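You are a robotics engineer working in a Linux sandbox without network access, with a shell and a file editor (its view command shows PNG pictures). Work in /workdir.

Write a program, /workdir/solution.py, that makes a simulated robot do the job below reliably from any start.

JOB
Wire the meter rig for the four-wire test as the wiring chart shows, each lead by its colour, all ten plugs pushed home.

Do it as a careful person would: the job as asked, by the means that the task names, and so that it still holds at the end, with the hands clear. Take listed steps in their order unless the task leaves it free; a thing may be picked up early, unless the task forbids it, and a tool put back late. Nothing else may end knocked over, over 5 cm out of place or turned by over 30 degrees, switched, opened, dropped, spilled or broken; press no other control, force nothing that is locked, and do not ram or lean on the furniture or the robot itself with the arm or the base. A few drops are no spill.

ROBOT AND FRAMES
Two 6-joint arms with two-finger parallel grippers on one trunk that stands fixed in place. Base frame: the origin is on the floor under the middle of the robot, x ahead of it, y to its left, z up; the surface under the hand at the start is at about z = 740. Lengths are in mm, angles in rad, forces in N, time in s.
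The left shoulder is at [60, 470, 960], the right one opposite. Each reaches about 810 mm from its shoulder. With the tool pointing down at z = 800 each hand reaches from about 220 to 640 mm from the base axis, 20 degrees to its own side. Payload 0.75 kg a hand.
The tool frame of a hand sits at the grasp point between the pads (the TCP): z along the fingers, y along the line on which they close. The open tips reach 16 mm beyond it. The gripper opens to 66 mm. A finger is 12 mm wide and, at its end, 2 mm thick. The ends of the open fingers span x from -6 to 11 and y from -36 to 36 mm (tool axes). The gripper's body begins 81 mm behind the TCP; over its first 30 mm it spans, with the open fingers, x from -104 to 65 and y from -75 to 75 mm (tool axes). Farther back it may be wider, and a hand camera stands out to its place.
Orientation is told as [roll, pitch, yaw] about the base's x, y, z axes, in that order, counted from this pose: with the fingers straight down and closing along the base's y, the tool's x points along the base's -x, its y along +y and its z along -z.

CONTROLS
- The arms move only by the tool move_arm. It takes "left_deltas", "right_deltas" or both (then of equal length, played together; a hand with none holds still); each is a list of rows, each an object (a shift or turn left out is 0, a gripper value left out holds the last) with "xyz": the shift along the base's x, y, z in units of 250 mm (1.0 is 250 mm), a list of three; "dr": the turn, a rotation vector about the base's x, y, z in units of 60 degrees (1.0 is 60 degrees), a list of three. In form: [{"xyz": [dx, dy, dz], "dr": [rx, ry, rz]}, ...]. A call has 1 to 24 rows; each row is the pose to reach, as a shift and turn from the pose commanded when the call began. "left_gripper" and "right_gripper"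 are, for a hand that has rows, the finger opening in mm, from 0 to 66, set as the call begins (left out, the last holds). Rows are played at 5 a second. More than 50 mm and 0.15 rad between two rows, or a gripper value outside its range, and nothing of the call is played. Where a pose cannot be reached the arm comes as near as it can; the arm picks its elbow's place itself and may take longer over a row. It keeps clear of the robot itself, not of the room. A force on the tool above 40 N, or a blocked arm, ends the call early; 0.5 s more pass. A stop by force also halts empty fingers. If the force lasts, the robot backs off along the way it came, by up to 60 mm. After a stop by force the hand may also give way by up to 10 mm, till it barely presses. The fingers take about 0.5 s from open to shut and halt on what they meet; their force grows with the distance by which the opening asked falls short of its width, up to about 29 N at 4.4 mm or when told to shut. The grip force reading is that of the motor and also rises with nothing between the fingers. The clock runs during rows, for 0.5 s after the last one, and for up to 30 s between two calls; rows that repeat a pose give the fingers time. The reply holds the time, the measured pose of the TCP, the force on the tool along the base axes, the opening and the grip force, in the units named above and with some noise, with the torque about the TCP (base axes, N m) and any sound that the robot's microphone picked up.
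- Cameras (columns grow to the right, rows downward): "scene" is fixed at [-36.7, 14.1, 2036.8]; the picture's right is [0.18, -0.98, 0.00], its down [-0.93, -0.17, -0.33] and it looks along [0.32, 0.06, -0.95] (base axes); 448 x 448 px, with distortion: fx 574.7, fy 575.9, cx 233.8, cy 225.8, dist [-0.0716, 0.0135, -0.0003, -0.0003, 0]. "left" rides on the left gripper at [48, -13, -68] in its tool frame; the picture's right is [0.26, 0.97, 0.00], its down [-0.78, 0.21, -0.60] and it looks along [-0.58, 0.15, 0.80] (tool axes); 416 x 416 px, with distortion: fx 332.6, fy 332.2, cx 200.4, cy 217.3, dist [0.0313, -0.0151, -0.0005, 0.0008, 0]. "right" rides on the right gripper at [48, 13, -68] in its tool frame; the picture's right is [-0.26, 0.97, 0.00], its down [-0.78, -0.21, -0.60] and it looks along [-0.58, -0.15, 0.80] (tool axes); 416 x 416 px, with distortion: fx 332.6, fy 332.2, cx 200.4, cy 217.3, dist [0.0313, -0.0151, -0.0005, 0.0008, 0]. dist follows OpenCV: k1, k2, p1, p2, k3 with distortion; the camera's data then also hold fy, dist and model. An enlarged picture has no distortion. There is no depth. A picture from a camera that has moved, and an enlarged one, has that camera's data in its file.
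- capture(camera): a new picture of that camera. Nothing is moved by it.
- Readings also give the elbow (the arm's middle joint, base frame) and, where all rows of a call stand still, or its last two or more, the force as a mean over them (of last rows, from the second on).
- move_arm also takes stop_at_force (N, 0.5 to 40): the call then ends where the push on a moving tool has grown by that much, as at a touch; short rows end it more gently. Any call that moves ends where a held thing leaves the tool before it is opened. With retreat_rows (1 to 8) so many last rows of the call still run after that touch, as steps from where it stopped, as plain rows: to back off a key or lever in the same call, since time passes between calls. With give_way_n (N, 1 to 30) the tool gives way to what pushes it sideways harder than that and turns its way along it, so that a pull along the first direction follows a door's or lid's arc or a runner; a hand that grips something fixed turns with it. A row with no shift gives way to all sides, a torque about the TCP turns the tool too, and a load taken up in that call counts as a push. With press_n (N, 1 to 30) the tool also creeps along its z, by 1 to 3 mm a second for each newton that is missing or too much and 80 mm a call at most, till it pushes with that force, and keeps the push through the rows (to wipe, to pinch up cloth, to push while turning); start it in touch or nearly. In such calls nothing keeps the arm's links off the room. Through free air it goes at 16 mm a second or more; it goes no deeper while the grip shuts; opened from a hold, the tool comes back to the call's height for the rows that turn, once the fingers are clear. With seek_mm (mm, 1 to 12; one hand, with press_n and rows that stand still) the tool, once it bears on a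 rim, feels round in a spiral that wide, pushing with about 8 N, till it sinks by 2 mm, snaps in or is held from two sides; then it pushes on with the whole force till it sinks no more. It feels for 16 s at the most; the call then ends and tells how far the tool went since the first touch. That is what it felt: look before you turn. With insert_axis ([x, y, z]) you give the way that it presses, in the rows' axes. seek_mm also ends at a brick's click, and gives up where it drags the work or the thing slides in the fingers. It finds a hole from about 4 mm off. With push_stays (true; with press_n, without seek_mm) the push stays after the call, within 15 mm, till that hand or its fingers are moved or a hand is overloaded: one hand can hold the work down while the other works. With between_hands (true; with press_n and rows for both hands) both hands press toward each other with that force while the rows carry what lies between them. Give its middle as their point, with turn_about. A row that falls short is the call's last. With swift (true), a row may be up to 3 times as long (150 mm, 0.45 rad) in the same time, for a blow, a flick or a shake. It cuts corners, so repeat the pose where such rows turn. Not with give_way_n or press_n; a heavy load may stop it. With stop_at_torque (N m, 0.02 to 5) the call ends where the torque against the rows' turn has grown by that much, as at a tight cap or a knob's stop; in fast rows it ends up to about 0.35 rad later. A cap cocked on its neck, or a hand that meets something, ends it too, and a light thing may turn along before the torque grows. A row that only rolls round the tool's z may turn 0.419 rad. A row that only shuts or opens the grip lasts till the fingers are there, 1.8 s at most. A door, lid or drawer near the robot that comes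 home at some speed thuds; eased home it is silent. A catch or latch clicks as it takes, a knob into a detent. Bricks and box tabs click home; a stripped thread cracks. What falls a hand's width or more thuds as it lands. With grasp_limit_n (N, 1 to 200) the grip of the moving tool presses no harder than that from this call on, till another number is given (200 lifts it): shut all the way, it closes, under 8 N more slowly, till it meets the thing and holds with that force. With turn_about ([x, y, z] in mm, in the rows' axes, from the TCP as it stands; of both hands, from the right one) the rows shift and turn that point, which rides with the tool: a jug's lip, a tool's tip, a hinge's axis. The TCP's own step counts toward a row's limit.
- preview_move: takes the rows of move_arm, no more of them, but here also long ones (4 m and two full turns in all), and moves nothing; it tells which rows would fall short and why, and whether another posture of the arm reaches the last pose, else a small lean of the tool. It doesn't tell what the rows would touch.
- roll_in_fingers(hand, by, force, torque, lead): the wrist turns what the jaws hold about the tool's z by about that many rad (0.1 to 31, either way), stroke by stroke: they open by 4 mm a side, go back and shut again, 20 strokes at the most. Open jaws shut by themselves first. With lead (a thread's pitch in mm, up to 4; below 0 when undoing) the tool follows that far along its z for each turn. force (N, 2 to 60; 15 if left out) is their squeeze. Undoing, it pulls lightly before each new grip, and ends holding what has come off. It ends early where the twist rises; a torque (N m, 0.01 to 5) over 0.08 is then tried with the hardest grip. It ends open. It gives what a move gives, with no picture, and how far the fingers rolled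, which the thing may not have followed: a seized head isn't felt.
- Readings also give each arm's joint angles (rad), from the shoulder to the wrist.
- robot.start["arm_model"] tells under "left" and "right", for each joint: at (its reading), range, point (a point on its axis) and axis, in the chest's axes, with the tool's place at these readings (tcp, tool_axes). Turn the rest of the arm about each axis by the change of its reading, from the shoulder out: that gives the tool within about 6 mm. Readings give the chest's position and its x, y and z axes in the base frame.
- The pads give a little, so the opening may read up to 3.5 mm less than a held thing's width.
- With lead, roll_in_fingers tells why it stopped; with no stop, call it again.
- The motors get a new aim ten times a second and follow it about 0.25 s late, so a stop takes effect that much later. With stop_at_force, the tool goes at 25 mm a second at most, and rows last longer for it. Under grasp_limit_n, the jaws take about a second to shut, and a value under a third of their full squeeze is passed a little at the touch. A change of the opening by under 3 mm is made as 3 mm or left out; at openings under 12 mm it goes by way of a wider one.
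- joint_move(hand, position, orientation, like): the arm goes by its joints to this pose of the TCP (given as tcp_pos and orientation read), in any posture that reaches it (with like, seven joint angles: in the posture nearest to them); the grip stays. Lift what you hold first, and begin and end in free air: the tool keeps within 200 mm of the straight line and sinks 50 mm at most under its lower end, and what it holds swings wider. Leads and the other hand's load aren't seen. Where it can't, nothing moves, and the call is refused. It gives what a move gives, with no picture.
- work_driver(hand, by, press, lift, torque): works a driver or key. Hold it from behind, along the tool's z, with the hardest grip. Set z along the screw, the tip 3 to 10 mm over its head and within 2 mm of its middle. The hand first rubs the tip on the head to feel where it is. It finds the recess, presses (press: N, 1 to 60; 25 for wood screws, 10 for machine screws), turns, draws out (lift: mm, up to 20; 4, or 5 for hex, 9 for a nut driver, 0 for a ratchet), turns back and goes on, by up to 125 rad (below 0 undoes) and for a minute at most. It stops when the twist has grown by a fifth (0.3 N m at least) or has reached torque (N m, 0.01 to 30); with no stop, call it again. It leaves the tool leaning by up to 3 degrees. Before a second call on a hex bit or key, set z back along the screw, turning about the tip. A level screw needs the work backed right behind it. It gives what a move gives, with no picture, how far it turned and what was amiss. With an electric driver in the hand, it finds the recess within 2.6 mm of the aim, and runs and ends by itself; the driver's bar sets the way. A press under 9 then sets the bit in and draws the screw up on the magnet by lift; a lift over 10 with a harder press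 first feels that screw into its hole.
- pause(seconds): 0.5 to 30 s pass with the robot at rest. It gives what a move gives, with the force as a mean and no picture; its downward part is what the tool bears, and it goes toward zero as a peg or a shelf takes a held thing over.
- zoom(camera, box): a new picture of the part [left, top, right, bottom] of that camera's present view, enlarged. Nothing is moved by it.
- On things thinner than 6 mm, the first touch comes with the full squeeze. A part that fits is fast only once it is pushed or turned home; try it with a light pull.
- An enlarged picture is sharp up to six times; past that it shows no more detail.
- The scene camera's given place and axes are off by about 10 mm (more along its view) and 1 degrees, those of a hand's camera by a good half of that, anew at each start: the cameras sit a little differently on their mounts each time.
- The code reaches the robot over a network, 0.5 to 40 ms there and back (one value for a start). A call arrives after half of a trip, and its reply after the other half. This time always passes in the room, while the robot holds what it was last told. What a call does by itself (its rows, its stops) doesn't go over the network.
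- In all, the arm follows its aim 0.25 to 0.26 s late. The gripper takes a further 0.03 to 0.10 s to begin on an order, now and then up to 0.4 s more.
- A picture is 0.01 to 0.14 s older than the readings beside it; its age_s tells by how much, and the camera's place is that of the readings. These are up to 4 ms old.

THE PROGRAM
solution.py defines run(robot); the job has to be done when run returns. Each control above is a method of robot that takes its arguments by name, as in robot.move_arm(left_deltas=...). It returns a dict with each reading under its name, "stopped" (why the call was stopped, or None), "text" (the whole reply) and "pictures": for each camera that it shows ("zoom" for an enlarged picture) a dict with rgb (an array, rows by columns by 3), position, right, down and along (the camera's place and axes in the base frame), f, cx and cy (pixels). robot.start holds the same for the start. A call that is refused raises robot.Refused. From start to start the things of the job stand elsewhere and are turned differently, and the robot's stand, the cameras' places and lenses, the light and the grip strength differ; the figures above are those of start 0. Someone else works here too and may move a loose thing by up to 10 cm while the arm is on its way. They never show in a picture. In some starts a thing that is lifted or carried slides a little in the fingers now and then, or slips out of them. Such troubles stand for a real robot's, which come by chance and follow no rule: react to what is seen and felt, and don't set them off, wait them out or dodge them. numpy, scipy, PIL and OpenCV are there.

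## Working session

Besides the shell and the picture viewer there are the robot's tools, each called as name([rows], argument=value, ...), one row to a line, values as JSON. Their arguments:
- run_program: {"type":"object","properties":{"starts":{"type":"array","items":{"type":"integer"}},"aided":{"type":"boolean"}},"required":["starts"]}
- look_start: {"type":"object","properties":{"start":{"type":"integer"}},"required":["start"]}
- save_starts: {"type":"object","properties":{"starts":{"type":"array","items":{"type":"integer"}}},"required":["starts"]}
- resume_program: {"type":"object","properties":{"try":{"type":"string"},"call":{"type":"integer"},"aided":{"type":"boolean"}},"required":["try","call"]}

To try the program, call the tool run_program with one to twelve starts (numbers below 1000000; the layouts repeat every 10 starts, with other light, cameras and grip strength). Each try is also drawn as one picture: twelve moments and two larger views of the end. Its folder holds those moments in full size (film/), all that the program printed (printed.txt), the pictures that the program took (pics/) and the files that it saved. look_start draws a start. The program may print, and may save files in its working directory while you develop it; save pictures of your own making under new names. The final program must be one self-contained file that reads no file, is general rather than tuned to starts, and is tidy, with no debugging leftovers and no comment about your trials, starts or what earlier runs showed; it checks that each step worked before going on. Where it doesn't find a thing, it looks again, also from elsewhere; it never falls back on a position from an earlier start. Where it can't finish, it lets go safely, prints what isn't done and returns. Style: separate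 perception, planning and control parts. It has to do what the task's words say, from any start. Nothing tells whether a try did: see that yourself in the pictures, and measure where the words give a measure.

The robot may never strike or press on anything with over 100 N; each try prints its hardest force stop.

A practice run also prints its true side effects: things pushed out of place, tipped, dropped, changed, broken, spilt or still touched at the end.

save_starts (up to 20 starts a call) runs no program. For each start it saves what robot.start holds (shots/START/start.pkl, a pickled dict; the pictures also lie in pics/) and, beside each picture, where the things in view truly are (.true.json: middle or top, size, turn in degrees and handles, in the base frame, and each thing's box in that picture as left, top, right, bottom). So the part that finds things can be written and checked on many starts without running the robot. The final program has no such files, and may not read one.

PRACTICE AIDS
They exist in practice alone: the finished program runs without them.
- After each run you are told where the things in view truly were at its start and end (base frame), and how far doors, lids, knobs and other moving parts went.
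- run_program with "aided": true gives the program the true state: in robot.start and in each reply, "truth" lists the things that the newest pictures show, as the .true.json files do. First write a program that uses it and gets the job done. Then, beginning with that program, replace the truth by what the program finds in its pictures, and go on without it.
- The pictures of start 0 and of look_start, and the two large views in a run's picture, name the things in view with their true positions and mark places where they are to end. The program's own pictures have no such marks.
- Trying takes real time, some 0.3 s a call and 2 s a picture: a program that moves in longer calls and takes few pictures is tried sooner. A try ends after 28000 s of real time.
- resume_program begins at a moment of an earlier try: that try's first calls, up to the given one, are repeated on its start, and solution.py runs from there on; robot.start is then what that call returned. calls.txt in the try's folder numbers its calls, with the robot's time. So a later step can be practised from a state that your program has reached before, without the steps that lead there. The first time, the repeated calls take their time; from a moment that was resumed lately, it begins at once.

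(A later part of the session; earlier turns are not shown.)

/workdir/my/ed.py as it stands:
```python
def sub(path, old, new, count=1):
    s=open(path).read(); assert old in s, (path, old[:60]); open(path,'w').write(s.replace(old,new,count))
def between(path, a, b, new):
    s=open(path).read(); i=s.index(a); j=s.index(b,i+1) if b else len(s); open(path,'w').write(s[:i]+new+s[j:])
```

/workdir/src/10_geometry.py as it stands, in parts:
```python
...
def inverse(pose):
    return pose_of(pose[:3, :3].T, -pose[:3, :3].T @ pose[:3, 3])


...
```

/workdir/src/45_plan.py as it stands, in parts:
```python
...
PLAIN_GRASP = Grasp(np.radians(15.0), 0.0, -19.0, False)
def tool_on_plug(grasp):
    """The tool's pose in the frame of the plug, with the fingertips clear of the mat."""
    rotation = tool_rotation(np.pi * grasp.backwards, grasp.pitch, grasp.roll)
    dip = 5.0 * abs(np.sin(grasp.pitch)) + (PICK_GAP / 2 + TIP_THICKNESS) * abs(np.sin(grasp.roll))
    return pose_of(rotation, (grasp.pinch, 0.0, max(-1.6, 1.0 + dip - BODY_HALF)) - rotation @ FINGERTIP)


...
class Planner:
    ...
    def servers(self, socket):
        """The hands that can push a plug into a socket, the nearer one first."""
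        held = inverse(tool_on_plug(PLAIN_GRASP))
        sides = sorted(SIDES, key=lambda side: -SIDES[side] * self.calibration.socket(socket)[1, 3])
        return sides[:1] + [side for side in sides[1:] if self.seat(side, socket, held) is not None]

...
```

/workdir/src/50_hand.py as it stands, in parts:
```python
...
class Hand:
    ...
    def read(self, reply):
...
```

```bash
cd /workdir; grep -B10 "^\[658\] TROUBLE" runs/040_start62/dbg.txt | cut -c1-200;  grep -B10 "^\[715\] TROUBLE" runs/033_start42/dbg.txt | cut -c1-200; sed -n '/^def fit_held_plug/,/^def /p' src/*.py
```

```text
[621]   pushed N 1.1 [-9.3  0.5  0.8] 9.3 snap bend 1.65 sways 0 None
[635] loose gre(430,327,6;0.99) blu(378,8,-26;0.99) gre(439,367,6;0.98) blu(355,-12,-54;0.97) bla(325,293,66;0.94) bla(365,267,32;0.82) bla(506,-127,82;0.63)
[635] cross {'blu>bla': 11}
[635] STEP take_step blue [378.   8.] (6, 'left', 'right', {})
[639]   lying 522 0.96 0.88 [-1.04  0.4   1.18  4.31  0.41 -0.99]
[639]   grasp [15.  0.] -16.0 False [394.72  -0.04 748.62   0.11   0.44 -26.98]  Cover(front=set(), rear=set()) [0. 0. 0.]
[644]   down [0.27 0.15 0.81] [ 0.  -0.5  4.3]
[645]   gap 11.0
[647]   held (162, 0.96, array([-0.58,  0.19, -0.97, -0.42, -0.96,  0.27])) 11.0
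[647]   lay [433.     7.4  747.55   0.     0.     0.  ]
[658] TROUBLE the blue plug did not go into its socket 
[676]   pushed N 14.3 [-23.5  11.1   2.8] 26.1 snap bend 1.57 sways 0 None
[690] loose blu(357,-5,-60;0.99) blu(382,12,-34;0.99) gre(429,409,6;0.99) gre(429,367,6;0.98) bla(380,264,22;0.92) bla(332,294,50;0.92)
[690] cross {'bla>blu': 28}
[690] STEP take_step blue [382.  12.] (6, 'left', 'right', {})
[694]   lying 418 0.78 0.94 [-0.99 -0.16  1.59 -0.5   0.61  1.78]
[694]   grasp [15.  0.] -16.0 False [396.06   4.07 747.99   0.17   0.6  -32.22]  Cover(front=set(), rear=set()) [0. 0. 0.]
[700]   down [ 0.28 -0.36  0.23] [-8.9 13.4  3.1]
[701]   gap 10.9
[703]   held (118, 0.98, array([ 0.03, -0.02,  0.  , -2.45, -1.36, -0.52])) 10.9
[703]   lay [433.   -61.46 749.79 -20.     0.     0.  ]
[715] TROUBLE the blue plug did not go into its socket 
def fit_held_plug(picture, colour, held, gap):
    """A held plug's pose in the tool frame, allowing for a slip; None if it is not seen there."""
    held, best = squared(held), None
    rolls, roll_spread = ((0.0,), 0.08) if gap < 11.5 else ((np.pi / 4, 0.35, -0.35, 0.0), 0.25)
    slips = product((0, -5, 5, -10, 10), (0.0, -0.12, 0.12, -0.3, 0.3))
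    for (slip, tilt), roll in product(sorted(slips, key=lambda slip: abs(slip[0]) + 24 * abs(slip[1])), rolls):
        guess = picture.tool @ held @ about_middle(tilt * Y, slip * X) @ pose_of(turn(roll * X))
        fit = fit_body_first(picture, colour, guess, (3.0, 0.6 if roll else 0.4, 3.0, roll_spread, 0.15, 0.03))
        moved = np.linalg.norm(apply(fit.pose, PLUG_TIP) - apply(picture.tool @ held, PLUG_TIP))
        if fit.found >= 40 and fit.share >= 0.5 + 0.02 * min(moved, 15.0):
            best = fit if best is None or fit.found * fit.share > best.found * best.share else best
        if best and best.share >= 0.85 and best.found >= 100 and roll == rolls[-1]:
            break
    debug('  held', best and (best.found, round(best.share, 2), pose_step(inverse(picture.tool @ held) @ best.pose) * DEG), gap)
    return unrolled_in_hand(inverse(picture.tool) @ best.pose) if best else None


def cord_on_pin(picture, colour, held):
```

```bash
cd /workdir; cat > /tmp/e.py <<'E'
exec(open('my/ed.py').read())
sub('src/45_plan.py','''        held = inverse(tool_on_plug(PLAIN_GRASP))
        sides = sorted''','''        held = inverse(tool_on_plug(PLAIN_GRASP._replace(pinch=-13.0)))
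        sides = sorted''')
E
python3 /tmp/e.py; cat src/10_geometry.py src/20_edges.py src/22_models.py
```

```text
# ======================================================================
# Geometry
# ======================================================================

X, Y, Z = np.eye(3)
POSE_SCALE = np.array([1.0, 1.0, 1.0, 0.005, 0.005, 0.005])


def turn(rotvec):
    """Rotation matrix of a rotation vector."""
    return cv2.Rodrigues(np.asarray(rotvec, float))[0]


def pose_of(rotation=np.eye(3), position=(0.0, 0.0, 0.0)):
    pose = np.eye(4)
    pose[:3, :3], pose[:3, 3] = rotation, position
    return pose


def step_pose(step):
    """Pose of a six-vector: shift, then rotation vector."""
    return pose_of(turn(step[3:6]), step[:3])


def pose_step(pose):
    """Six-vector of a pose; the inverse of step_pose."""
    return np.r_[pose[:3, 3], Rotation.from_matrix(pose[:3, :3]).as_rotvec()]


def inverse(pose):
    return pose_of(pose[:3, :3].T, -pose[:3, :3].T @ pose[:3, 3])


def apply(pose, points):
    return np.asarray(points, float) @ pose[:3, :3].T + pose[:3, 3]


def shifted(pose, shift):
    """The pose moved along the base axes."""
    return pose_of(pose[:3, :3], pose[:3, 3] + np.asarray(shift, float))


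def along(pose, distance):
    """The pose moved along its own x."""
    return shifted(pose, distance * pose[:3, 0])


def flat_pose(x, y, z, heading):
    return pose_of(turn(heading * Z), (x, y, z))


def heading_of(pose):
    return np.arctan2(pose[1, 0], pose[0, 0])


def pose_gap(start, end):
    """Shift and turn, both in base axes, that take one pose to another."""
    return np.r_[end[:3, 3] - start[:3, 3], Rotation.from_matrix(end[:3, :3] @ start[:3, :3].T).as_rotvec()]


def blend(start, end, share):
    gap = pose_gap(start, end) * share
    return pose_of(turn(gap[3:]) @ start[:3, :3], start[:3, 3] + gap[:3])


def unit(vectors):
    vectors = np.asarray(vectors, float)
    return vectors / np.maximum(np.linalg.norm(vectors, axis=-1, keepdims=True), 1e-12)


def box_distance(points, low, high):
    beyond = np.maximum(np.subtract(low, points), np.subtract(points, high))
    return np.linalg.norm(np.maximum(beyond, 0.0), axis=-1) + np.minimum(beyond.max(-1), 0.0)


def tool_rotation(heading=0.0, pitch=0.0, roll=0.0):
    """Fingers down, leaned forward by pitch, rolled about the heading, then headed."""
    return turn(heading * Z) @ turn(roll * X) @ turn(-pitch * Y) @ FINGERS_DOWN


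def tool_heading(tool):
    return np.arctan2(-tool[0, 1], tool[1, 1])


class Kinematics:
    """The six joints of one arm, as the robot describes them."""

    MOVING = [0, 1, 3, 4, 5, 6]
    EASY = np.array([0.5, 0.2, 1.4, 0.0, 1.4, 0.5])
    STIFFNESS = 1000.0 * np.array([72.0, 260.0, 330.0, 68.0, 160.0, 50.0])
    LEVER = np.array([1.0, 1.0, 1.0, 200.0, 200.0, 200.0])

    def __init__(self, start, side):
        model = start["arm_model"][side]
        chest = pose_of(position=np.round(start["chest position"]))
        self.rest = np.array(model["at"])[self.MOVING]
        self.points = apply(chest, model["point"])[self.MOVING]
        self.axes = unit(np.array(model["axis"])[self.MOVING])
        self.low, self.high = np.array(model["range"])[self.MOVING].T
        self.low[2] = ELBOW_STRAIGHT
        self.tool = chest @ pose_of(Rotation.from_matrix(np.transpose(model["tool_axes"])).as_matrix(), model["tcp"])

    def chain(self, angles):
        """Tool pose, and the joints' points and axes, at these angles."""
        link, points, axes = np.eye(4), [], []
        for point, axis, angle in zip(self.points, self.axes, angles - self.rest):
            points.append(link[:3, :3] @ point + link[:3, 3])
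            axes.append(link[:3, :3] @ axis)
            rotation = turn(axis * angle)
            link = link @ pose_of(rotation, point - rotation @ point)
        return link @ self.tool, np.array(points), np.array(axes)

    def forward(self, angles):
        return self.chain(angles)[0]

    def jacobian(self, angles):
        tool, points, axes = self.chain(angles)
        return tool, np.vstack([np.cross(axes, tool[:3, 3] - points).T, axes.T])

    def solve(self, pose, guess):
        """Angles nearest the guess that give the pose, and the miss in mm."""
        angles, miss = np.array(guess, float), np.inf
        for _ in range(40):
            tool, jacobian = self.jacobian(angles)
            error, jacobian = pose_gap(tool, pose) * self.LEVER, jacobian * self.LEVER[:, None]
            last, miss = miss, np.linalg.norm(error)
            if miss < 0.01 or abs(last - miss) < 1e-3 * miss:
                break
            step = np.linalg.solve(jacobian.T @ jacobian + np.eye(6), jacobian.T @ error)
            angles = np.clip(angles + step * min(1.0, 0.4 / np.abs(step).max()), self.low, self.high)
        return angles, miss
# ======================================================================
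# Perception: pictures and edge fitting
# ======================================================================


class Picture:
    """An undistorted picture, the pose of its camera and the solids that stand in its way."""

    def __init__(self, data, pose, blockers=()):
        self.rgb = data["rgb"].astype(np.float32)
        self.f, self.centre = data["f"], np.array([data["cx"], data["cy"]])
        self.pose, self.blockers = pose, blockers
        self.blurred = {}

    def project(self, points):
        local = apply(inverse(self.pose), points)
        return local[..., :2] / np.maximum(local[..., 2:], 1.0) * self.f + self.centre

    def sight(self, pixels):
        """The directions in which these pixels look."""
        local = np.concatenate([(pixels - self.centre) / self.f, np.ones_like(pixels[..., :1])], axis=-1)
        return local @ self.pose[:3, :3].T

    def on_level(self, pixels, z):
        """The points at a height that these pixels show; far away for those that look over it."""
        sight = self.sight(pixels)
        return self.pose[:3, 3] + sight * (z - self.pose[2, 3]) / np.minimum(sight[..., 2:], -0.05)

    def shows(self, points, margin=0.0):
        """Which points are in the picture and clear, by the margin, of what stands in its way."""
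        pixels = self.project(points)
        shown = np.all((pixels >= 3.0) & (pixels <= PICTURE_SIZE - 4.0), axis=-1)
        for solid in self.blockers:
            shown[shown] = ~solid.crossed(self.pose[:3, 3], points[shown], margin)
        return shown

    def clear_map(self, step=4):
        """One for each pixel that looks past the fingers, else zero."""
        pixels = np.stack(np.meshgrid(*[np.arange(step / 2, PICTURE_SIZE, step)] * 2), axis=-1)
        clear = self.shows(self.pose[:3, 3] + 200.0 * self.sight(pixels), 2.5).astype(np.float32)
        return cv2.resize(clear, (PICTURE_SIZE, PICTURE_SIZE), interpolation=cv2.INTER_NEAREST)

    def sample(self, pixels, blur):
        """Colours at a two-dimensional array of pixels."""
        blur = round(blur, 1)
        if blur not in self.blurred:
            self.blurred[blur] = cv2.GaussianBlur(self.rgb, (0, 0), blur)
        return cv2.remap(self.blurred[blur], pixels.astype(np.float32), None, cv2.INTER_LINEAR,
                         borderMode=cv2.BORDER_REPLICATE)


def reported_camera(data):
    axes = np.transpose([data["right"], data["down"], data["along"]])
    return pose_of(Rotation.from_matrix(axes).as_matrix(), data["position"])


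class Solid:
    """A convex body given by its corners."""

    def __init__(self, corners):
        self.corners = np.asarray(corners, float)
        self.planes = np.unique(ConvexHull(self.corners).equations.round(5), axis=0)

    def crossed(self, eye, points, margin=0.0, beyond=False):
        """Which lines of sight from the eye to the points (or on past them) meet the body."""
        height = self.planes[:, :3] @ eye + self.planes[:, 3] - margin
        rate = (points - eye) @ self.planes[:, :3].T
        at = -height / np.where(np.abs(rate) < 1e-9, 1e-9, rate)
        enter = np.where(rate < 0, at, 0.0).max(-1)
        leave = np.where(rate >= 0, at, np.inf).min(-1)
        return enter < (leave if beyond else np.minimum(leave, 1.0))

    def outline(self, eye, spacing):
        """Points of the silhouette from the eye, with their outward directions."""
        sight = self.corners - eye
        ahead = unit(unit(sight).mean(0))
        across = np.linalg.svd(ahead[None])[2][1:]
        flat = sight @ across.T / (sight @ ahead)[:, None]
        ring = self.corners[ConvexHull(flat).vertices]
        edges = np.roll(ring, -1, axis=0) - ring
        ends = np.r_[0.0, np.cumsum(np.linalg.norm(edges, axis=1))]
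        walked = np.arange(spacing / 2, ends[-1], spacing)
        index = np.searchsorted(ends, walked) - 1
        points = ring[index] + unit(edges[index]) * (walked - ends[index])[:, None]
        outward = unit(np.cross(edges[index], points - eye))
        outward *= np.sign(np.sum(outward * (points - self.corners.mean(0)), axis=1))[:, None]
        return points, outward, unit(edges[index])


Edges = namedtuple("Edges", "points outward tangents contrast")
Fit = namedtuple("Fit", "pose information found share")


def join_edges(parts):
    return Edges(*(np.vstack(column) for column in zip(*parts)))


def pick_edges(edges, keep):
    return Edges(*(column[keep] for column in edges))


def search_edges(picture, pixels, normals, contrast, reach):
    """Distance along each normal to where the colour falls by its contrast, and the step's size."""
    blur = max(0.7, reach / 8.0)
    spacing = max(0.5, reach / 12.0)
    count = int(np.ceil(reach / spacing))
    offsets = np.arange(-count - 2, count + 3) * spacing
    profile = picture.sample(pixels[:, None] + offsets[None, :, None] * normals[:, None], blur)
    level = np.einsum("nkc,nc->nk", profile, contrast)
    fall = (level[:, :-2] - level[:, 2:]) / (2 * spacing) * 2.5 * np.hypot(blur, 0.8)
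    offsets = offsets[1:-1]
    peak = (fall[:, 1:-1] >= fall[:, :-2]) & (fall[:, 1:-1] >= fall[:, 2:])
    favour = np.exp(-0.5 * (offsets[1:-1] / reach) ** 2)
    best = np.argmax(np.where(peak, fall[:, 1:-1] * favour, -np.inf), axis=1) + 1
    rows = np.arange(len(best))
    before, top, after = fall[rows, best - 1], fall[rows, best], fall[rows, best + 1]
    fine = 0.5 * (before - after) / np.minimum(before - 2 * top + after, -1e-6)
    return offsets[best] + np.clip(fine, -1, 1) * spacing, np.where(peak.any(1), top, 0.0)


def fit_edges(views, guess, spread, reaches, prior=None, least_step=8.0, margin=1.5):
    """Pose of a model that lays its edges on those of the pictures.

    A view is a picture and a function giving the edges seen from an eye (both in model axes).
    The spread says how far the pose may lie from the prior; the reaches (mm) narrow the search.
    """
    pose, prior = guess.copy(), guess if prior is None else prior
    stiffness = np.diag(1.0 / np.square(spread))
    information, found, share = np.zeros((6, 6)), 0, 0.0
    for reach in reaches:
        rows, misses, steps, limits = [], [], [], []
        for picture, edges_from in views:
            eye = apply(inverse(pose), picture.pose[:3, 3])
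            edges = edges_from(eye)
            edges = pick_edges(edges, picture.shows(apply(pose, edges.points), margin))
            if not len(edges.points):
                continue
            pixels = picture.project(apply(pose, edges.points))
            slopes = np.stack([picture.project(apply(pose, edges.points + 0.01 * axis)) - pixels
                               for axis in (X, Y, Z)], axis=-1) / 0.01
            run = unit(np.einsum("nij,nj->ni", slopes, edges.tangents))
            normals = np.stack([run[:, 1], -run[:, 0]], axis=1)
            normals *= np.sign(np.einsum("ni,nij,nj->n", normals, slopes, edges.outward))[:, None]
            scale = picture.f / np.median(np.linalg.norm(edges.points - eye, axis=1))
            reach_px = max(2.0, reach * scale)
            miss, step = search_edges(picture, pixels, normals, edges.contrast, reach_px)
            push = np.einsum("ni,nij->nj", normals, slopes)
            noise = max(0.5, 0.08 * scale)
            rows.append(np.hstack([push, np.cross(edges.points, push)]) / noise)
            misses.append(miss / noise)
            steps.append(step)
            limits.append(np.full(len(miss), max(1.0, 0.3 * reach_px / noise)))
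        if not rows:
            return Fit(pose, information, 0, 0.0)
        rows, misses, steps, limits = np.vstack(rows), *map(np.concatenate, (misses, steps, limits))
        trust = np.clip(steps / least_step - 0.7, 0.0, 1.0) / EDGES_PER_CLUE
        change, away = np.zeros(6), pose_step(inverse(prior) @ pose)
        for widen in (3.0, 1.7, 1.0, 1.0):
            weights = trust / (1.0 + ((misses - rows @ change) / (limits * widen)) ** 2) ** 2
            information = rows.T @ (rows * weights[:, None])
            change = np.linalg.solve(information + stiffness, rows.T @ (weights * misses) - stiffness @ away)
        pose = pose @ step_pose(change)
        agree = (steps > least_step) & (np.abs(misses - rows @ change) < 2.5)
        found, share = int(agree.sum()), float(agree.mean())
    return Fit(pose, information, found, share)
# ======================================================================
# Perception: what the fingers, the plugs and the rig look like
# ======================================================================

DARK, BLUE, WHITE, GREY = (38, 38, 38), (55, 90, 145), (205, 202, 192), (140, 143, 150)
RED, ORANGE, BRIGHT, MAT = (165, 40, 38), (245, 185, 95), (240, 238, 232), (100, 104, 112)
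RIG_BOXES = ((193.0, 96.0, BLUE), (91.0, 96.0, WHITE), (-51.0, 176.0, GREY), (-193.0, 96.0, WHITE))

# What sets a lead's colour off from its surroundings, as weights on red, green and blue.
LEAD_CONTRAST = {
    "black": (-0.1, -0.3, -0.6),
    "red": (1.0, -0.5, -0.5),
    "yellow": (0.5, 0.5, -1.0),
    "green": (-0.6, 1.0, -0.4),
    "blue": (-0.6, -0.4, 1.0),
}
PIN_CONTRAST, FINGER_CONTRAST = (0.33, 0.33, 0.33), (-0.33, -0.33, -0.33)


def finger_corners(gap, sign, height):
    """Corners, in the tool frame, of the last stretch of one finger."""
    corners = []
    for up in (0.0, height):
        for x in (TIP_FRONT - 0.36 * up, TIP_REAR + 0.194 * up):
            for y in (0.099 * up, TIP_THICKNESS + 0.449 * up):
                corners.append((x, sign * (gap / 2 - 0.06 + y), TIP_Z - up))
    return np.array(corners)


def finger_solids(tool, gap):
    return [Solid(apply(tool, finger_corners(gap, sign, 85.0))) for sign in (1, -1)]


def finger_edges(gap):
    """The fingers' silhouette near their ends."""
    solids = [Solid(finger_corners(gap, sign, 40.0)) for sign in (1, -1)]

    def edges_from(eye):
        parts = []
        for solid in solids:
            points, outward, tangents = solid.outline(eye, 0.5)
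            edges = Edges(points, outward, tangents, np.tile(FINGER_CONTRAST, (len(points), 1)))
            parts.append(pick_edges(edges, points[:, 2] > TIP_Z - 33.0))
        return join_edges(parts)
    return edges_from


def lathe(profile, square=0.0):
    """A solid about the x axis from (x, radius) pairs; square pushes its four quarters apart."""
    angles = np.radians(np.add.outer(np.arange(0, 360, 90), [1.0, 30.0, 60.0, 89.0])).ravel()
    ring = np.c_[np.cos(angles), np.sin(angles)]
    return Solid([(x, *point) for x, radius in profile for point in ring * radius + np.sign(ring) * square])


PLUG_BODY = lathe([(-BODY_LENGTH, 2.3), (0.6 - BODY_LENGTH, 2.9), (-0.6, 2.9), (0.0, 2.3)], BODY_HALF - 2.9)
PLUG_RELIEF = lathe([(-PLUG_LENGTH, 3.0), (-BODY_LENGTH, 4.47)])
PLUG_PIN = lathe([(0.0, 1.8), (8.0, 2.14), (PIN_LENGTH - 2.5, 2.05), (PIN_LENGTH, 1.1)])
CORD_STUB = lathe([(-PLUG_LENGTH - 15.0, 2.0), (-PLUG_LENGTH, 1.6)])


def plug_edges(colour, up_to=np.inf, pin_tone=1.0):
    """A plug's silhouette up to a place along its x, with a pin that shows light (tone 1) or dark (-1)."""
    solids = [PLUG_BODY, PLUG_RELIEF, PLUG_PIN]

    def edges_from(eye):
        parts = []
        for solid in solids:
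            points, outward, tangents = solid.outline(eye, 0.5)
            keep = (points[:, 0] < up_to) & (np.hypot(points[:, 1], points[:, 2]) > (0.0 if solid is PLUG_PIN else 2.0))
            for other in solids:
                if other is not solid:
                    keep &= ~other.crossed(eye, points, 0.3, beyond=True)
            if solid is PLUG_RELIEF:
                keep &= ~CORD_STUB.crossed(eye, points, 0.3, beyond=True)
            contrast = np.multiply(pin_tone, PIN_CONTRAST) if solid is PLUG_PIN else LEAD_CONTRAST[colour]
            parts.append(pick_edges(Edges(points, outward, tangents, np.tile(contrast, (len(points), 1))), keep))
        return join_edges(parts)
    return edges_from


def bar(y, v, width, height):
    return np.array([(-1, -1), (1, -1), (1, 1), (-1, 1)]) * (width / 2, height / 2) + (y, v)


def cross(y, v, size, stroke):
    long, short = size / 2, stroke / 2
    quarter = np.array([(long, -short), (long, short), (short, short)])
    return np.vstack([quarter @ np.linalg.matrix_power([[0, 1], [-1, 0]], k) for k in range(4)]) + (y, v)


def disc(y, v, radius):
    angles = np.linspace(0, 2 * np.pi, 60, endpoint=False)
    return np.c_[np.cos(angles), np.sin(angles)] * radius + (y, v)


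def rig_prints():
    """The shapes printed on the rig: (on its top?, polygon in y and x or z, colour, ground)."""
    prints = [(True, bar(193.0, 73.0, 60.0, 20.0), DARK, BLUE),
              (True, bar(-51.0, 65.0, 54.3, 14.4), ORANGE, DARK),
              (True, bar(-51.0, 65.0, 56.0, 16.1), DARK, GREY)]
    for y in (9.0, -111.0):
        prints.append((True, bar(y, 47.0, 1.2, 35.0), DARK, GREY))
    for y in (91.0, -193.0):
        prints.append((True, bar(y, 61.1, 74.4, 50.4), BRIGHT, DARK))
        prints.append((True, bar(y, 61.1, 76.0, 52.0), DARK, WHITE))
    for socket, y in enumerate(SOCKET_Y):
        ground = BLUE if socket < 2 else GREY if 4 <= socket < 8 else WHITE
        ink = BRIGHT if socket < 2 else DARK
        prints.append((False, disc(y, 0.0, 9.0), RED if socket in RED_SOCKETS else DARK, ground))
        if ground is GREY:
            continue
        if socket in RED_SOCKETS:
            prints += [(True, cross(y + 0.15, 17.1, 10.8, 2.2), ink, ground),
                       (False, cross(y + 0.15, -18.3, 8.2, 1.7), ink, ground)]
        else:
            prints += [(True, bar(y + 0.15, 20.8, 16.2, 3.4), ink, ground),
                       (False, bar(y + 0.15, -15.4, 12.3, 2.5), ink, ground)]
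    return prints


def print_edges(on_top, polygon, colour, ground):
    sides = np.roll(polygon, -1, axis=0) - polygon
    lengths = np.linalg.norm(sides, axis=1)
    places, runs = [], []
    for start, side, length in zip(polygon, sides, lengths):
        count = max(1, int((length - 1.0) / 1.2))
        steps = length / 2 + (np.arange(count) - (count - 1) / 2) * 1.2
        places.append(start + np.outer(steps, side / length))
        runs.append(np.tile(side / length, (count, 1)))
    places, runs = np.vstack(places), np.vstack(runs)
    plane = np.array([Y, X if on_top else Z])
    contrast = unit(np.subtract(colour, ground)) / np.sqrt(3.0)
    return Edges(places @ plane + on_top * RIG_TOP * Z, np.c_[runs[:, 1], -runs[:, 0]] @ plane, runs @ plane,
                 np.tile(contrast, (len(places), 1)))


RIG_EDGES = join_edges([print_edges(*shape) for shape in rig_prints()])


def rig_edges(eye):
    """The printed edges on those faces of the rig that are seen steeply enough."""
    sight = unit(eye - RIG_EDGES.points)
    steep = np.where(RIG_EDGES.points[:, 0] > 0, sight[:, 2], -sight[:, 0])
    return pick_edges(RIG_EDGES, steep > 0.2)
```

```bash
cd /workdir; cat src/24_rig.py src/30_calibration.py src/42_cords.py src/43_chart.py
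```

```text
# ======================================================================
# Perception: finding the rig
# ======================================================================


def rig_patches(spacing=9):
    """Points on the rig's top, on its front and on the mat before it, with their rough colours."""
    points, colours = [], []
    for on_top, (low, high) in ((True, (0, RIG_DEPTH)), (False, (RIG_FOOT, RIG_TOP))):
        canvas = np.zeros((int(high - low), int(2 * RIG_HALF), 3), np.uint8)
        shapes = [(bar(y, 0.0, width, 999.0), colour) for y, width, colour in RIG_BOXES]
        shapes += sorted(((polygon, colour) for top, polygon, colour, _ in rig_prints() if top == on_top),
                         key=lambda shape: -np.ptp(shape[0], axis=0).prod())
        for polygon, colour in shapes:
            cv2.fillPoly(canvas, [np.int32(np.round(polygon + (RIG_HALF, -low)))], colour)
        canvas = cv2.blur(canvas, (spacing, spacing)) * (1.0 if on_top else 0.75)
        v, y = np.mgrid[spacing // 2:len(canvas):spacing, spacing // 2:canvas.shape[1]:spacing].reshape(2, -1)
        level = np.full(len(y), RIG_TOP if on_top else 0.0)
        points.append(np.c_[v + low, y - RIG_HALF, level] if on_top else np.c_[level, y - RIG_HALF, v + low])
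        colours.append(canvas[v, y])
    x, y = np.mgrid[-40:0:2 * spacing, -RIG_HALF - 40:RIG_HALF + 40:spacing].reshape(2, -1)
    points.append(np.c_[x, y, np.full(len(x), RIG_FOOT)])
    colours.append(np.tile(MAT, (len(x), 1)))
    return np.vstack(points), np.vstack(colours).astype(np.float32)


def tones(colours):
    """Brightness and two stressed colour differences."""
    return colours @ np.float32([[0.33, 1.0, -0.5], [0.33, -1.0, -0.5], [0.33, 0.0, 1.0]])


class RigSearch:
    """Finds the rig in one picture by the colours of its boxes."""

    def __init__(self, picture):
        self.picture = picture
        self.points, colours = rig_patches()
        self.tones = tones(colours)
        self.clear = picture.clear_map()

    def likeness(self, poses):
        """Correlation of the picture with the rig at each pose, lessened where little of it shows."""
        pixels = self.picture.project(self.points @ poses[:, :3, :3].transpose(0, 2, 1) + poses[:, None, :3, 3])
        seen = tones(self.picture.sample(pixels, 3.0))
        weight = cv2.remap(self.clear, pixels.astype(np.float32), None, cv2.INTER_NEAREST)[..., None]
        count = weight.sum(1, keepdims=True) + 1.0
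        seen, known = (weight * (t - (weight * t).sum(1, keepdims=True) / count) for t in (seen, self.tones))
        match = (seen * known).sum((1, 2)) / np.sqrt((seen ** 2).sum((1, 2)) * (known ** 2).sum((1, 2)) + 1.0)
        return match * np.minimum(count.ravel() / (0.35 * len(self.points)), 1.0)

    def polish(self, pose):
        """The likest pose nearby, found by ever smaller steps."""
        middle = apply(inverse(pose), self.picture.pose[:3, 3]) * Y
        for size in (8.0, 4.0, 2.0):
            steps = np.vstack([np.zeros(6), np.eye(6), -np.eye(6)]) * size / (1, 1, 1, 150, 150, 150)
            moves = np.array([pose_of(position=middle) @ step_pose(s) @ pose_of(position=-middle) for s in steps])
            for _ in range(8):
                best = np.argmax(self.likeness(pose @ moves))
                pose = pose @ moves[best]
                if best == 0:
                    break
        return pose

    def candidates(self, count=3):
        poses, scores = [], []
        for heading in np.radians(np.arange(-24, 25, 8)):
            for x in np.arange(400.0, 700.0, 14.0):
                row = np.array([flat_pose(x, y, SOCKET_Z, heading) for y in np.arange(-210.0, 211.0, 14.0)])
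                poses.extend(row)
                scores.extend(self.likeness(row))
        chosen = []
        for index in np.argsort(scores)[::-1]:
            if all(np.linalg.norm(poses[index][:3, 3] - other[:3, 3]) > 50.0 for other in chosen):
                chosen.append(poses[index])
                yield self.polish(poses[index])
            if len(chosen) == count:
                return


def fit_rig(pictures, guess, doubt):
    """Fit of the rig's prints, starting within doubt mm of the guess; None if they do not agree."""
    reaches = [reach for reach in (16.0, 11.0, 7.0, 4.5, 3.0) if reach <= doubt] + [2.0, 1.2, 0.7]
    spread = np.r_[np.full(3, 2.0 * doubt), np.full(3, doubt / 100.0)]
    fit = fit_edges([(picture, rig_edges) for picture in pictures], guess, spread, reaches, margin=2.5)
    return fit if fit.found >= 100 and fit.share >= 0.75 else None


def find_rig(overview, details):
    for guess in RigSearch(overview).candidates():
        fit = fit_rig(details, guess, 7.0)
        if fit:
            return fit
    return None
# ======================================================================
# Perception: where the hands, their cameras and the rig truly are
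# ======================================================================


def reported_tool(reply, side):
    rotation = Rotation.from_euler("xyz", reply[f"{side}_orientation"]).as_matrix() @ FINGERS_DOWN
    return pose_of(rotation, reply[f"{side}_tcp_pos"])


def whitener(fit, floor, frame=np.eye(4)):
    """Matrix that scales a step of the fitted pose to unit noise, adding a floor of noise in a frame."""
    rotation, position = frame[:3, :3], frame[:3, 3]
    carry = np.block([[rotation, np.cross(position, rotation.T).T], [np.zeros((3, 3)), rotation]])
    covariance = np.linalg.inv(fit.information + 1e-6 * np.eye(6)) + carry @ np.diag(np.square(floor)) @ carry.T
    return np.linalg.inv(np.linalg.cholesky(covariance))


class ArmModel:
    """One arm's joint readings are off by constant offsets, and its camera is off its told mount."""

    def __init__(self, start, side):
        self.kinematics, self.sign = Kinematics(start, side), SIDES[side]
        self.offsets = np.zeros(6)
        self.told_mount = inverse(reported_tool(start, side)) @ reported_camera(start["pictures"][side])
        self.told_count = 1
        self.mount = self.told_mount.copy()

    def tool(self, angles):
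        return self.kinematics.forward(angles + self.offsets)

    def solve(self, pose, guess):
        angles, miss = self.kinematics.solve(pose, guess + self.offsets)
        return angles - self.offsets, miss

    def bend(self, pose):
        """The elbow's angle with the tool at that pose, which is small at a long reach; zero beyond reach."""
        if abs(tool_heading(pose)) > WIDEST_HEADING:
            return 0.0
        angles, miss = self.solve(pose, self.kinematics.EASY + np.eye(6)[5] * self.sign * tool_heading(pose))
        return angles[2] if miss < 0.1 else 0.0

    def note_mount(self, tool, camera):
        """Average the rounding out of the told mount."""
        self.told_count += 1
        self.told_mount = blend(self.told_mount, inverse(tool) @ camera, 1.0 / self.told_count)

    def angles_at(self, camera, guess):
        """The joint readings that go with a reported camera pose."""
        return self.kinematics.solve(camera @ inverse(self.told_mount), guess)[0]


class HandPicture(Picture):
    """A picture of a hand's camera, placed by the model of its arm."""

    def __init__(self, data, model, angles, gap):
        self.data, self.told = data, reported_camera(data)
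        self.angles = model.angles_at(self.told, angles)
        self.tool = model.tool(self.angles)
        super().__init__(data, self.tool @ model.mount, finger_solids(self.tool, gap))


def fit_fingers(overview, details, gap, mount):
    """Fit of the tool's pose in its camera's frame; None if the fingers do not stand out."""
    spread, pose = [8.0] * 3 + [0.012] * 3, inverse(mount)
    for pictures, reaches in (([overview], (14, 10, 6, 4, 2, 1)), (details, (2, 1, 0.6, 0.4, 0.4))):
        views = [(Picture(picture.data, np.eye(4)), finger_edges(gap)) for picture in pictures]
        fit = fit_edges(views, pose, spread, reaches, prior=inverse(mount))
        pose = fit.pose
    return fit if fit.found >= 150 and fit.share >= 0.9 else None


Sighting = namedtuple("Sighting", "side camera angles rig whitener")


class Calibration:
    """Fits joint offsets, camera mounts and the rig's pose to what the hand cameras have seen."""

    def __init__(self, start):
        self.arms = {side: ArmModel(start, side) for side in SIDES}
        self.fingers, self.sightings, self.rig = {}, [], None

    def mat_z(self, x, y):
        """The height of the mat, on which the rig stands."""
        normal, foot = self.rig[:3, 2], apply(self.rig, RIG_FOOT * Z)
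        return foot[2] - normal[0] * (x - foot[0]) - normal[1] * (y - foot[1])

    def socket(self, index):
        """The pose of a plug that is home in a socket."""
        return self.rig @ pose_of(position=SOCKET_Y[index] * Y)

    def add_fingers(self, side, fit):
        """Take the tool's pose as seen from its camera."""
        self.fingers[side] = fit.pose, whitener(fit, [0.1] * 3 + [0.003] * 3)
        self.arms[side].mount = inverse(fit.pose)

    def add_sighting(self, side, picture, fit):
        seen = inverse(picture.pose) @ fit.pose
        noise = whitener(fit, [0.15] * 3 + [0.001] * 3, inverse(seen))
        self.sightings.append(Sighting(side, picture.told, picture.angles, seen, noise))
        if self.rig is None:
            self.rig = flat_pose(*fit.pose[:2, 3], SOCKET_Z, heading_of(fit.pose))

    def solve(self):
        """Update the estimates by robust least squares."""
        angles = [self.arms[s.side].angles_at(s.camera, s.angles) for s in self.sightings]

        def unpack(change):
            arms = {side: (self.arms[side].offsets + part[:6], self.arms[side].mount @ step_pose(part[6:]))
                    for side, part in zip(SIDES, change[6:].reshape(2, 12))}
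            return self.rig @ step_pose(change[:6]), arms

        def misses(change):
            rig, arms = unpack(change)
            parts = []
            for sighting, reading in zip(self.sightings, angles):
                offsets, mount = arms[sighting.side]
                camera = self.arms[sighting.side].kinematics.forward(reading + offsets) @ mount
                parts.append(sighting.whitener @ pose_step(inverse(camera @ sighting.rig) @ rig))
            for side, (offsets, mount) in arms.items():
                tool, noise = self.fingers.get(side, (inverse(self.arms[side].mount), np.eye(6)))
                parts += [noise @ pose_step(inverse(mount @ tool)), offsets / 0.03]
            return np.concatenate(parts + [rig[2, :2] / 0.001, [(rig[2, 3] - SOCKET_Z) / 5.0]])

        scale = np.r_[POSE_SCALE, np.tile(np.r_[np.full(6, 0.005), POSE_SCALE], 2)]
        change = np.zeros(30)
        for _ in range(3):
            miss = misses(change)
            slopes = np.transpose([misses(change + 0.01 * step) - miss for step in np.diag(scale)]) / 0.01
            weights = np.ones(len(miss))
            for _ in range(4):
                step = np.linalg.lstsq(slopes * weights[:, None], -miss * weights, rcond=None)[0]
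                weights = 1.0 / np.sqrt(1.0 + ((miss + slopes @ step) / 4.0) ** 2)
            change += step * scale
            if np.abs(step).max() < 1.0:
                break
        self.rig, arms = unpack(change)
        for side, (offsets, mount) in arms.items():
            self.arms[side].offsets, self.arms[side].mount = offsets, mount
def trace_cords(pictures, calibration):
    """For each colour, the points on the mat over which the pictures agree that its lead runs."""
    x, y, up = np.mgrid[WORK_LOW[0]:WORK_HIGH[0] - 80.0:2.0, WORK_LOW[1]:WORK_HIGH[1]:2.0, CORD_RADIUS:40.0:3.0]
    points = np.stack([x, y, calibration.mat_z(x, y) + up], axis=-1)
    votes, counts = {colour: 0.0 for colour in LEAD_CONTRAST}, 0.0
    for picture in pictures:
        pixels, clear = picture.project(points).astype(np.float32).reshape(len(x), -1, 2), picture.clear_map()
        colours = cv2.GaussianBlur(picture.rgb, (0, 0), 0.8)
        ground = cv2.medianBlur(colours.astype(np.uint8), 31).astype(np.float32)
        counts += cv2.remap(clear, pixels, None, cv2.INTER_NEAREST)
        for colour, share in lead_shares(colours, ground).items():
            widened = cv2.dilate((share * clear).astype(np.float32), np.ones((3, 3)))
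            votes[colour] += cv2.remap(widened, pixels, None, cv2.INTER_LINEAR)
    lowest = points[:, :, 0]
    free = box_distance(apply(inverse(calibration.rig), lowest), RIG_BOX.min(0), RIG_BOX.max(0)) > 8.0
    return {colour: lowest[free & (vote > 0.55 * counts + 0.9).reshape(x.shape).any(-1)] for colour, vote in votes.items()}


def cord_stretches(points):
    """Short and straight stretches of a traced cord, as poses with x along it."""
    stretches = []
    for centre in points[np.unique(np.floor(points[:, :2] / 7.0), axis=0, return_index=True)[1]]:
        near = points[np.linalg.norm(points - centre, axis=1) < 14.0]
        if len(near) >= 12:
            spreads, axes = np.linalg.eigh(np.cov(near[:, :2].T))
            if spreads[0] < 3.0 ** 2 and spreads[1] > 6.0 ** 2:
                stretches.append(flat_pose(*near.mean(0), np.arctan(axes[1, 1] / (axes[0, 1] + 1e-9))))
    return stretches


def hangs_on_fingers(picture, clean):
    """Whether a picture shows something at the open fingertips that one of the clean fingers from the same place does not."""
    colours, reach = picture.rgb * np.median(clean.rgb) / np.median(picture.rgb), np.ones((15, 15))
    strange = np.maximum(cv2.erode(clean.rgb, reach) - colours, colours - cv2.dilate(clean.rgb, reach)).max(-1) > 40.0
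    tips = picture.project(apply(picture.tool, FINGERTIP + np.outer((1, -1), WIDE_GAP / 2 * Y)))
    distances = np.linalg.norm(np.argwhere(strange)[:, None, ::-1] - tips, axis=-1).min(1)
    return np.sum(distances < 100.0) > 200
# ======================================================================
# Perception: the wiring chart
# ======================================================================

CHART_BEHIND = 235.0


def strokes_along(colours, shown):
    """Where a line of samples, a millimetre apart, crosses the strokes of leads, and their colours."""
    shares = lead_shares(colours, median_filter(colours, (61, 1)))
    strokes = []
    for colour, share in shares.items():
        edges = np.flatnonzero(np.diff(np.r_[False, (share > 0.5) & shown, False]))
        strokes += [((first + last) / 2, colour) for first, last in edges.reshape(-1, 2) if 3 <= last - first <= 14]
    return sorted(strokes)


def wiring_in(strokes):
    """The colours of ten strokes that are spaced like the sockets and hold each lead twice; None if there are none."""
    for first in range(len(strokes) - len(SOCKET_Y) + 1):
        places, colours = zip(*strokes[first:first + len(SOCKET_Y)])
        if set(Counter(colours).values()) == {2}:
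            misses = np.polyval(np.polyfit(SOCKET_Y, places, 2), SOCKET_Y) - places
            if np.abs(misses).max() < 0.012 * np.ptp(places):
                return colours
    return None


def read_chart(picture, rig):
    """The colour that the chart behind the rig shows for each socket; None if the picture does not tell."""
    aside, votes = np.arange(450.0, -450.0, -1.0), Counter()
    for slope in np.arange(-0.09, 0.1, 0.03):
        up = np.arange(40.0, 240.0, 3.0)[:, None] + slope * aside
        points = apply(rig, np.stack(np.broadcast_arrays(CHART_BEHIND, aside, up), axis=-1))
        lines = zip(picture.sample(picture.project(points), 0.6), picture.shows(points, 2.0))
        votes.update(filter(None, (wiring_in(strokes_along(*line)) for line in lines)))
    debug('chart', votes.most_common(3))
    return next((wiring for wiring, count in votes.items() if count >= 3 and count > 0.8 * votes.total()), None)
```

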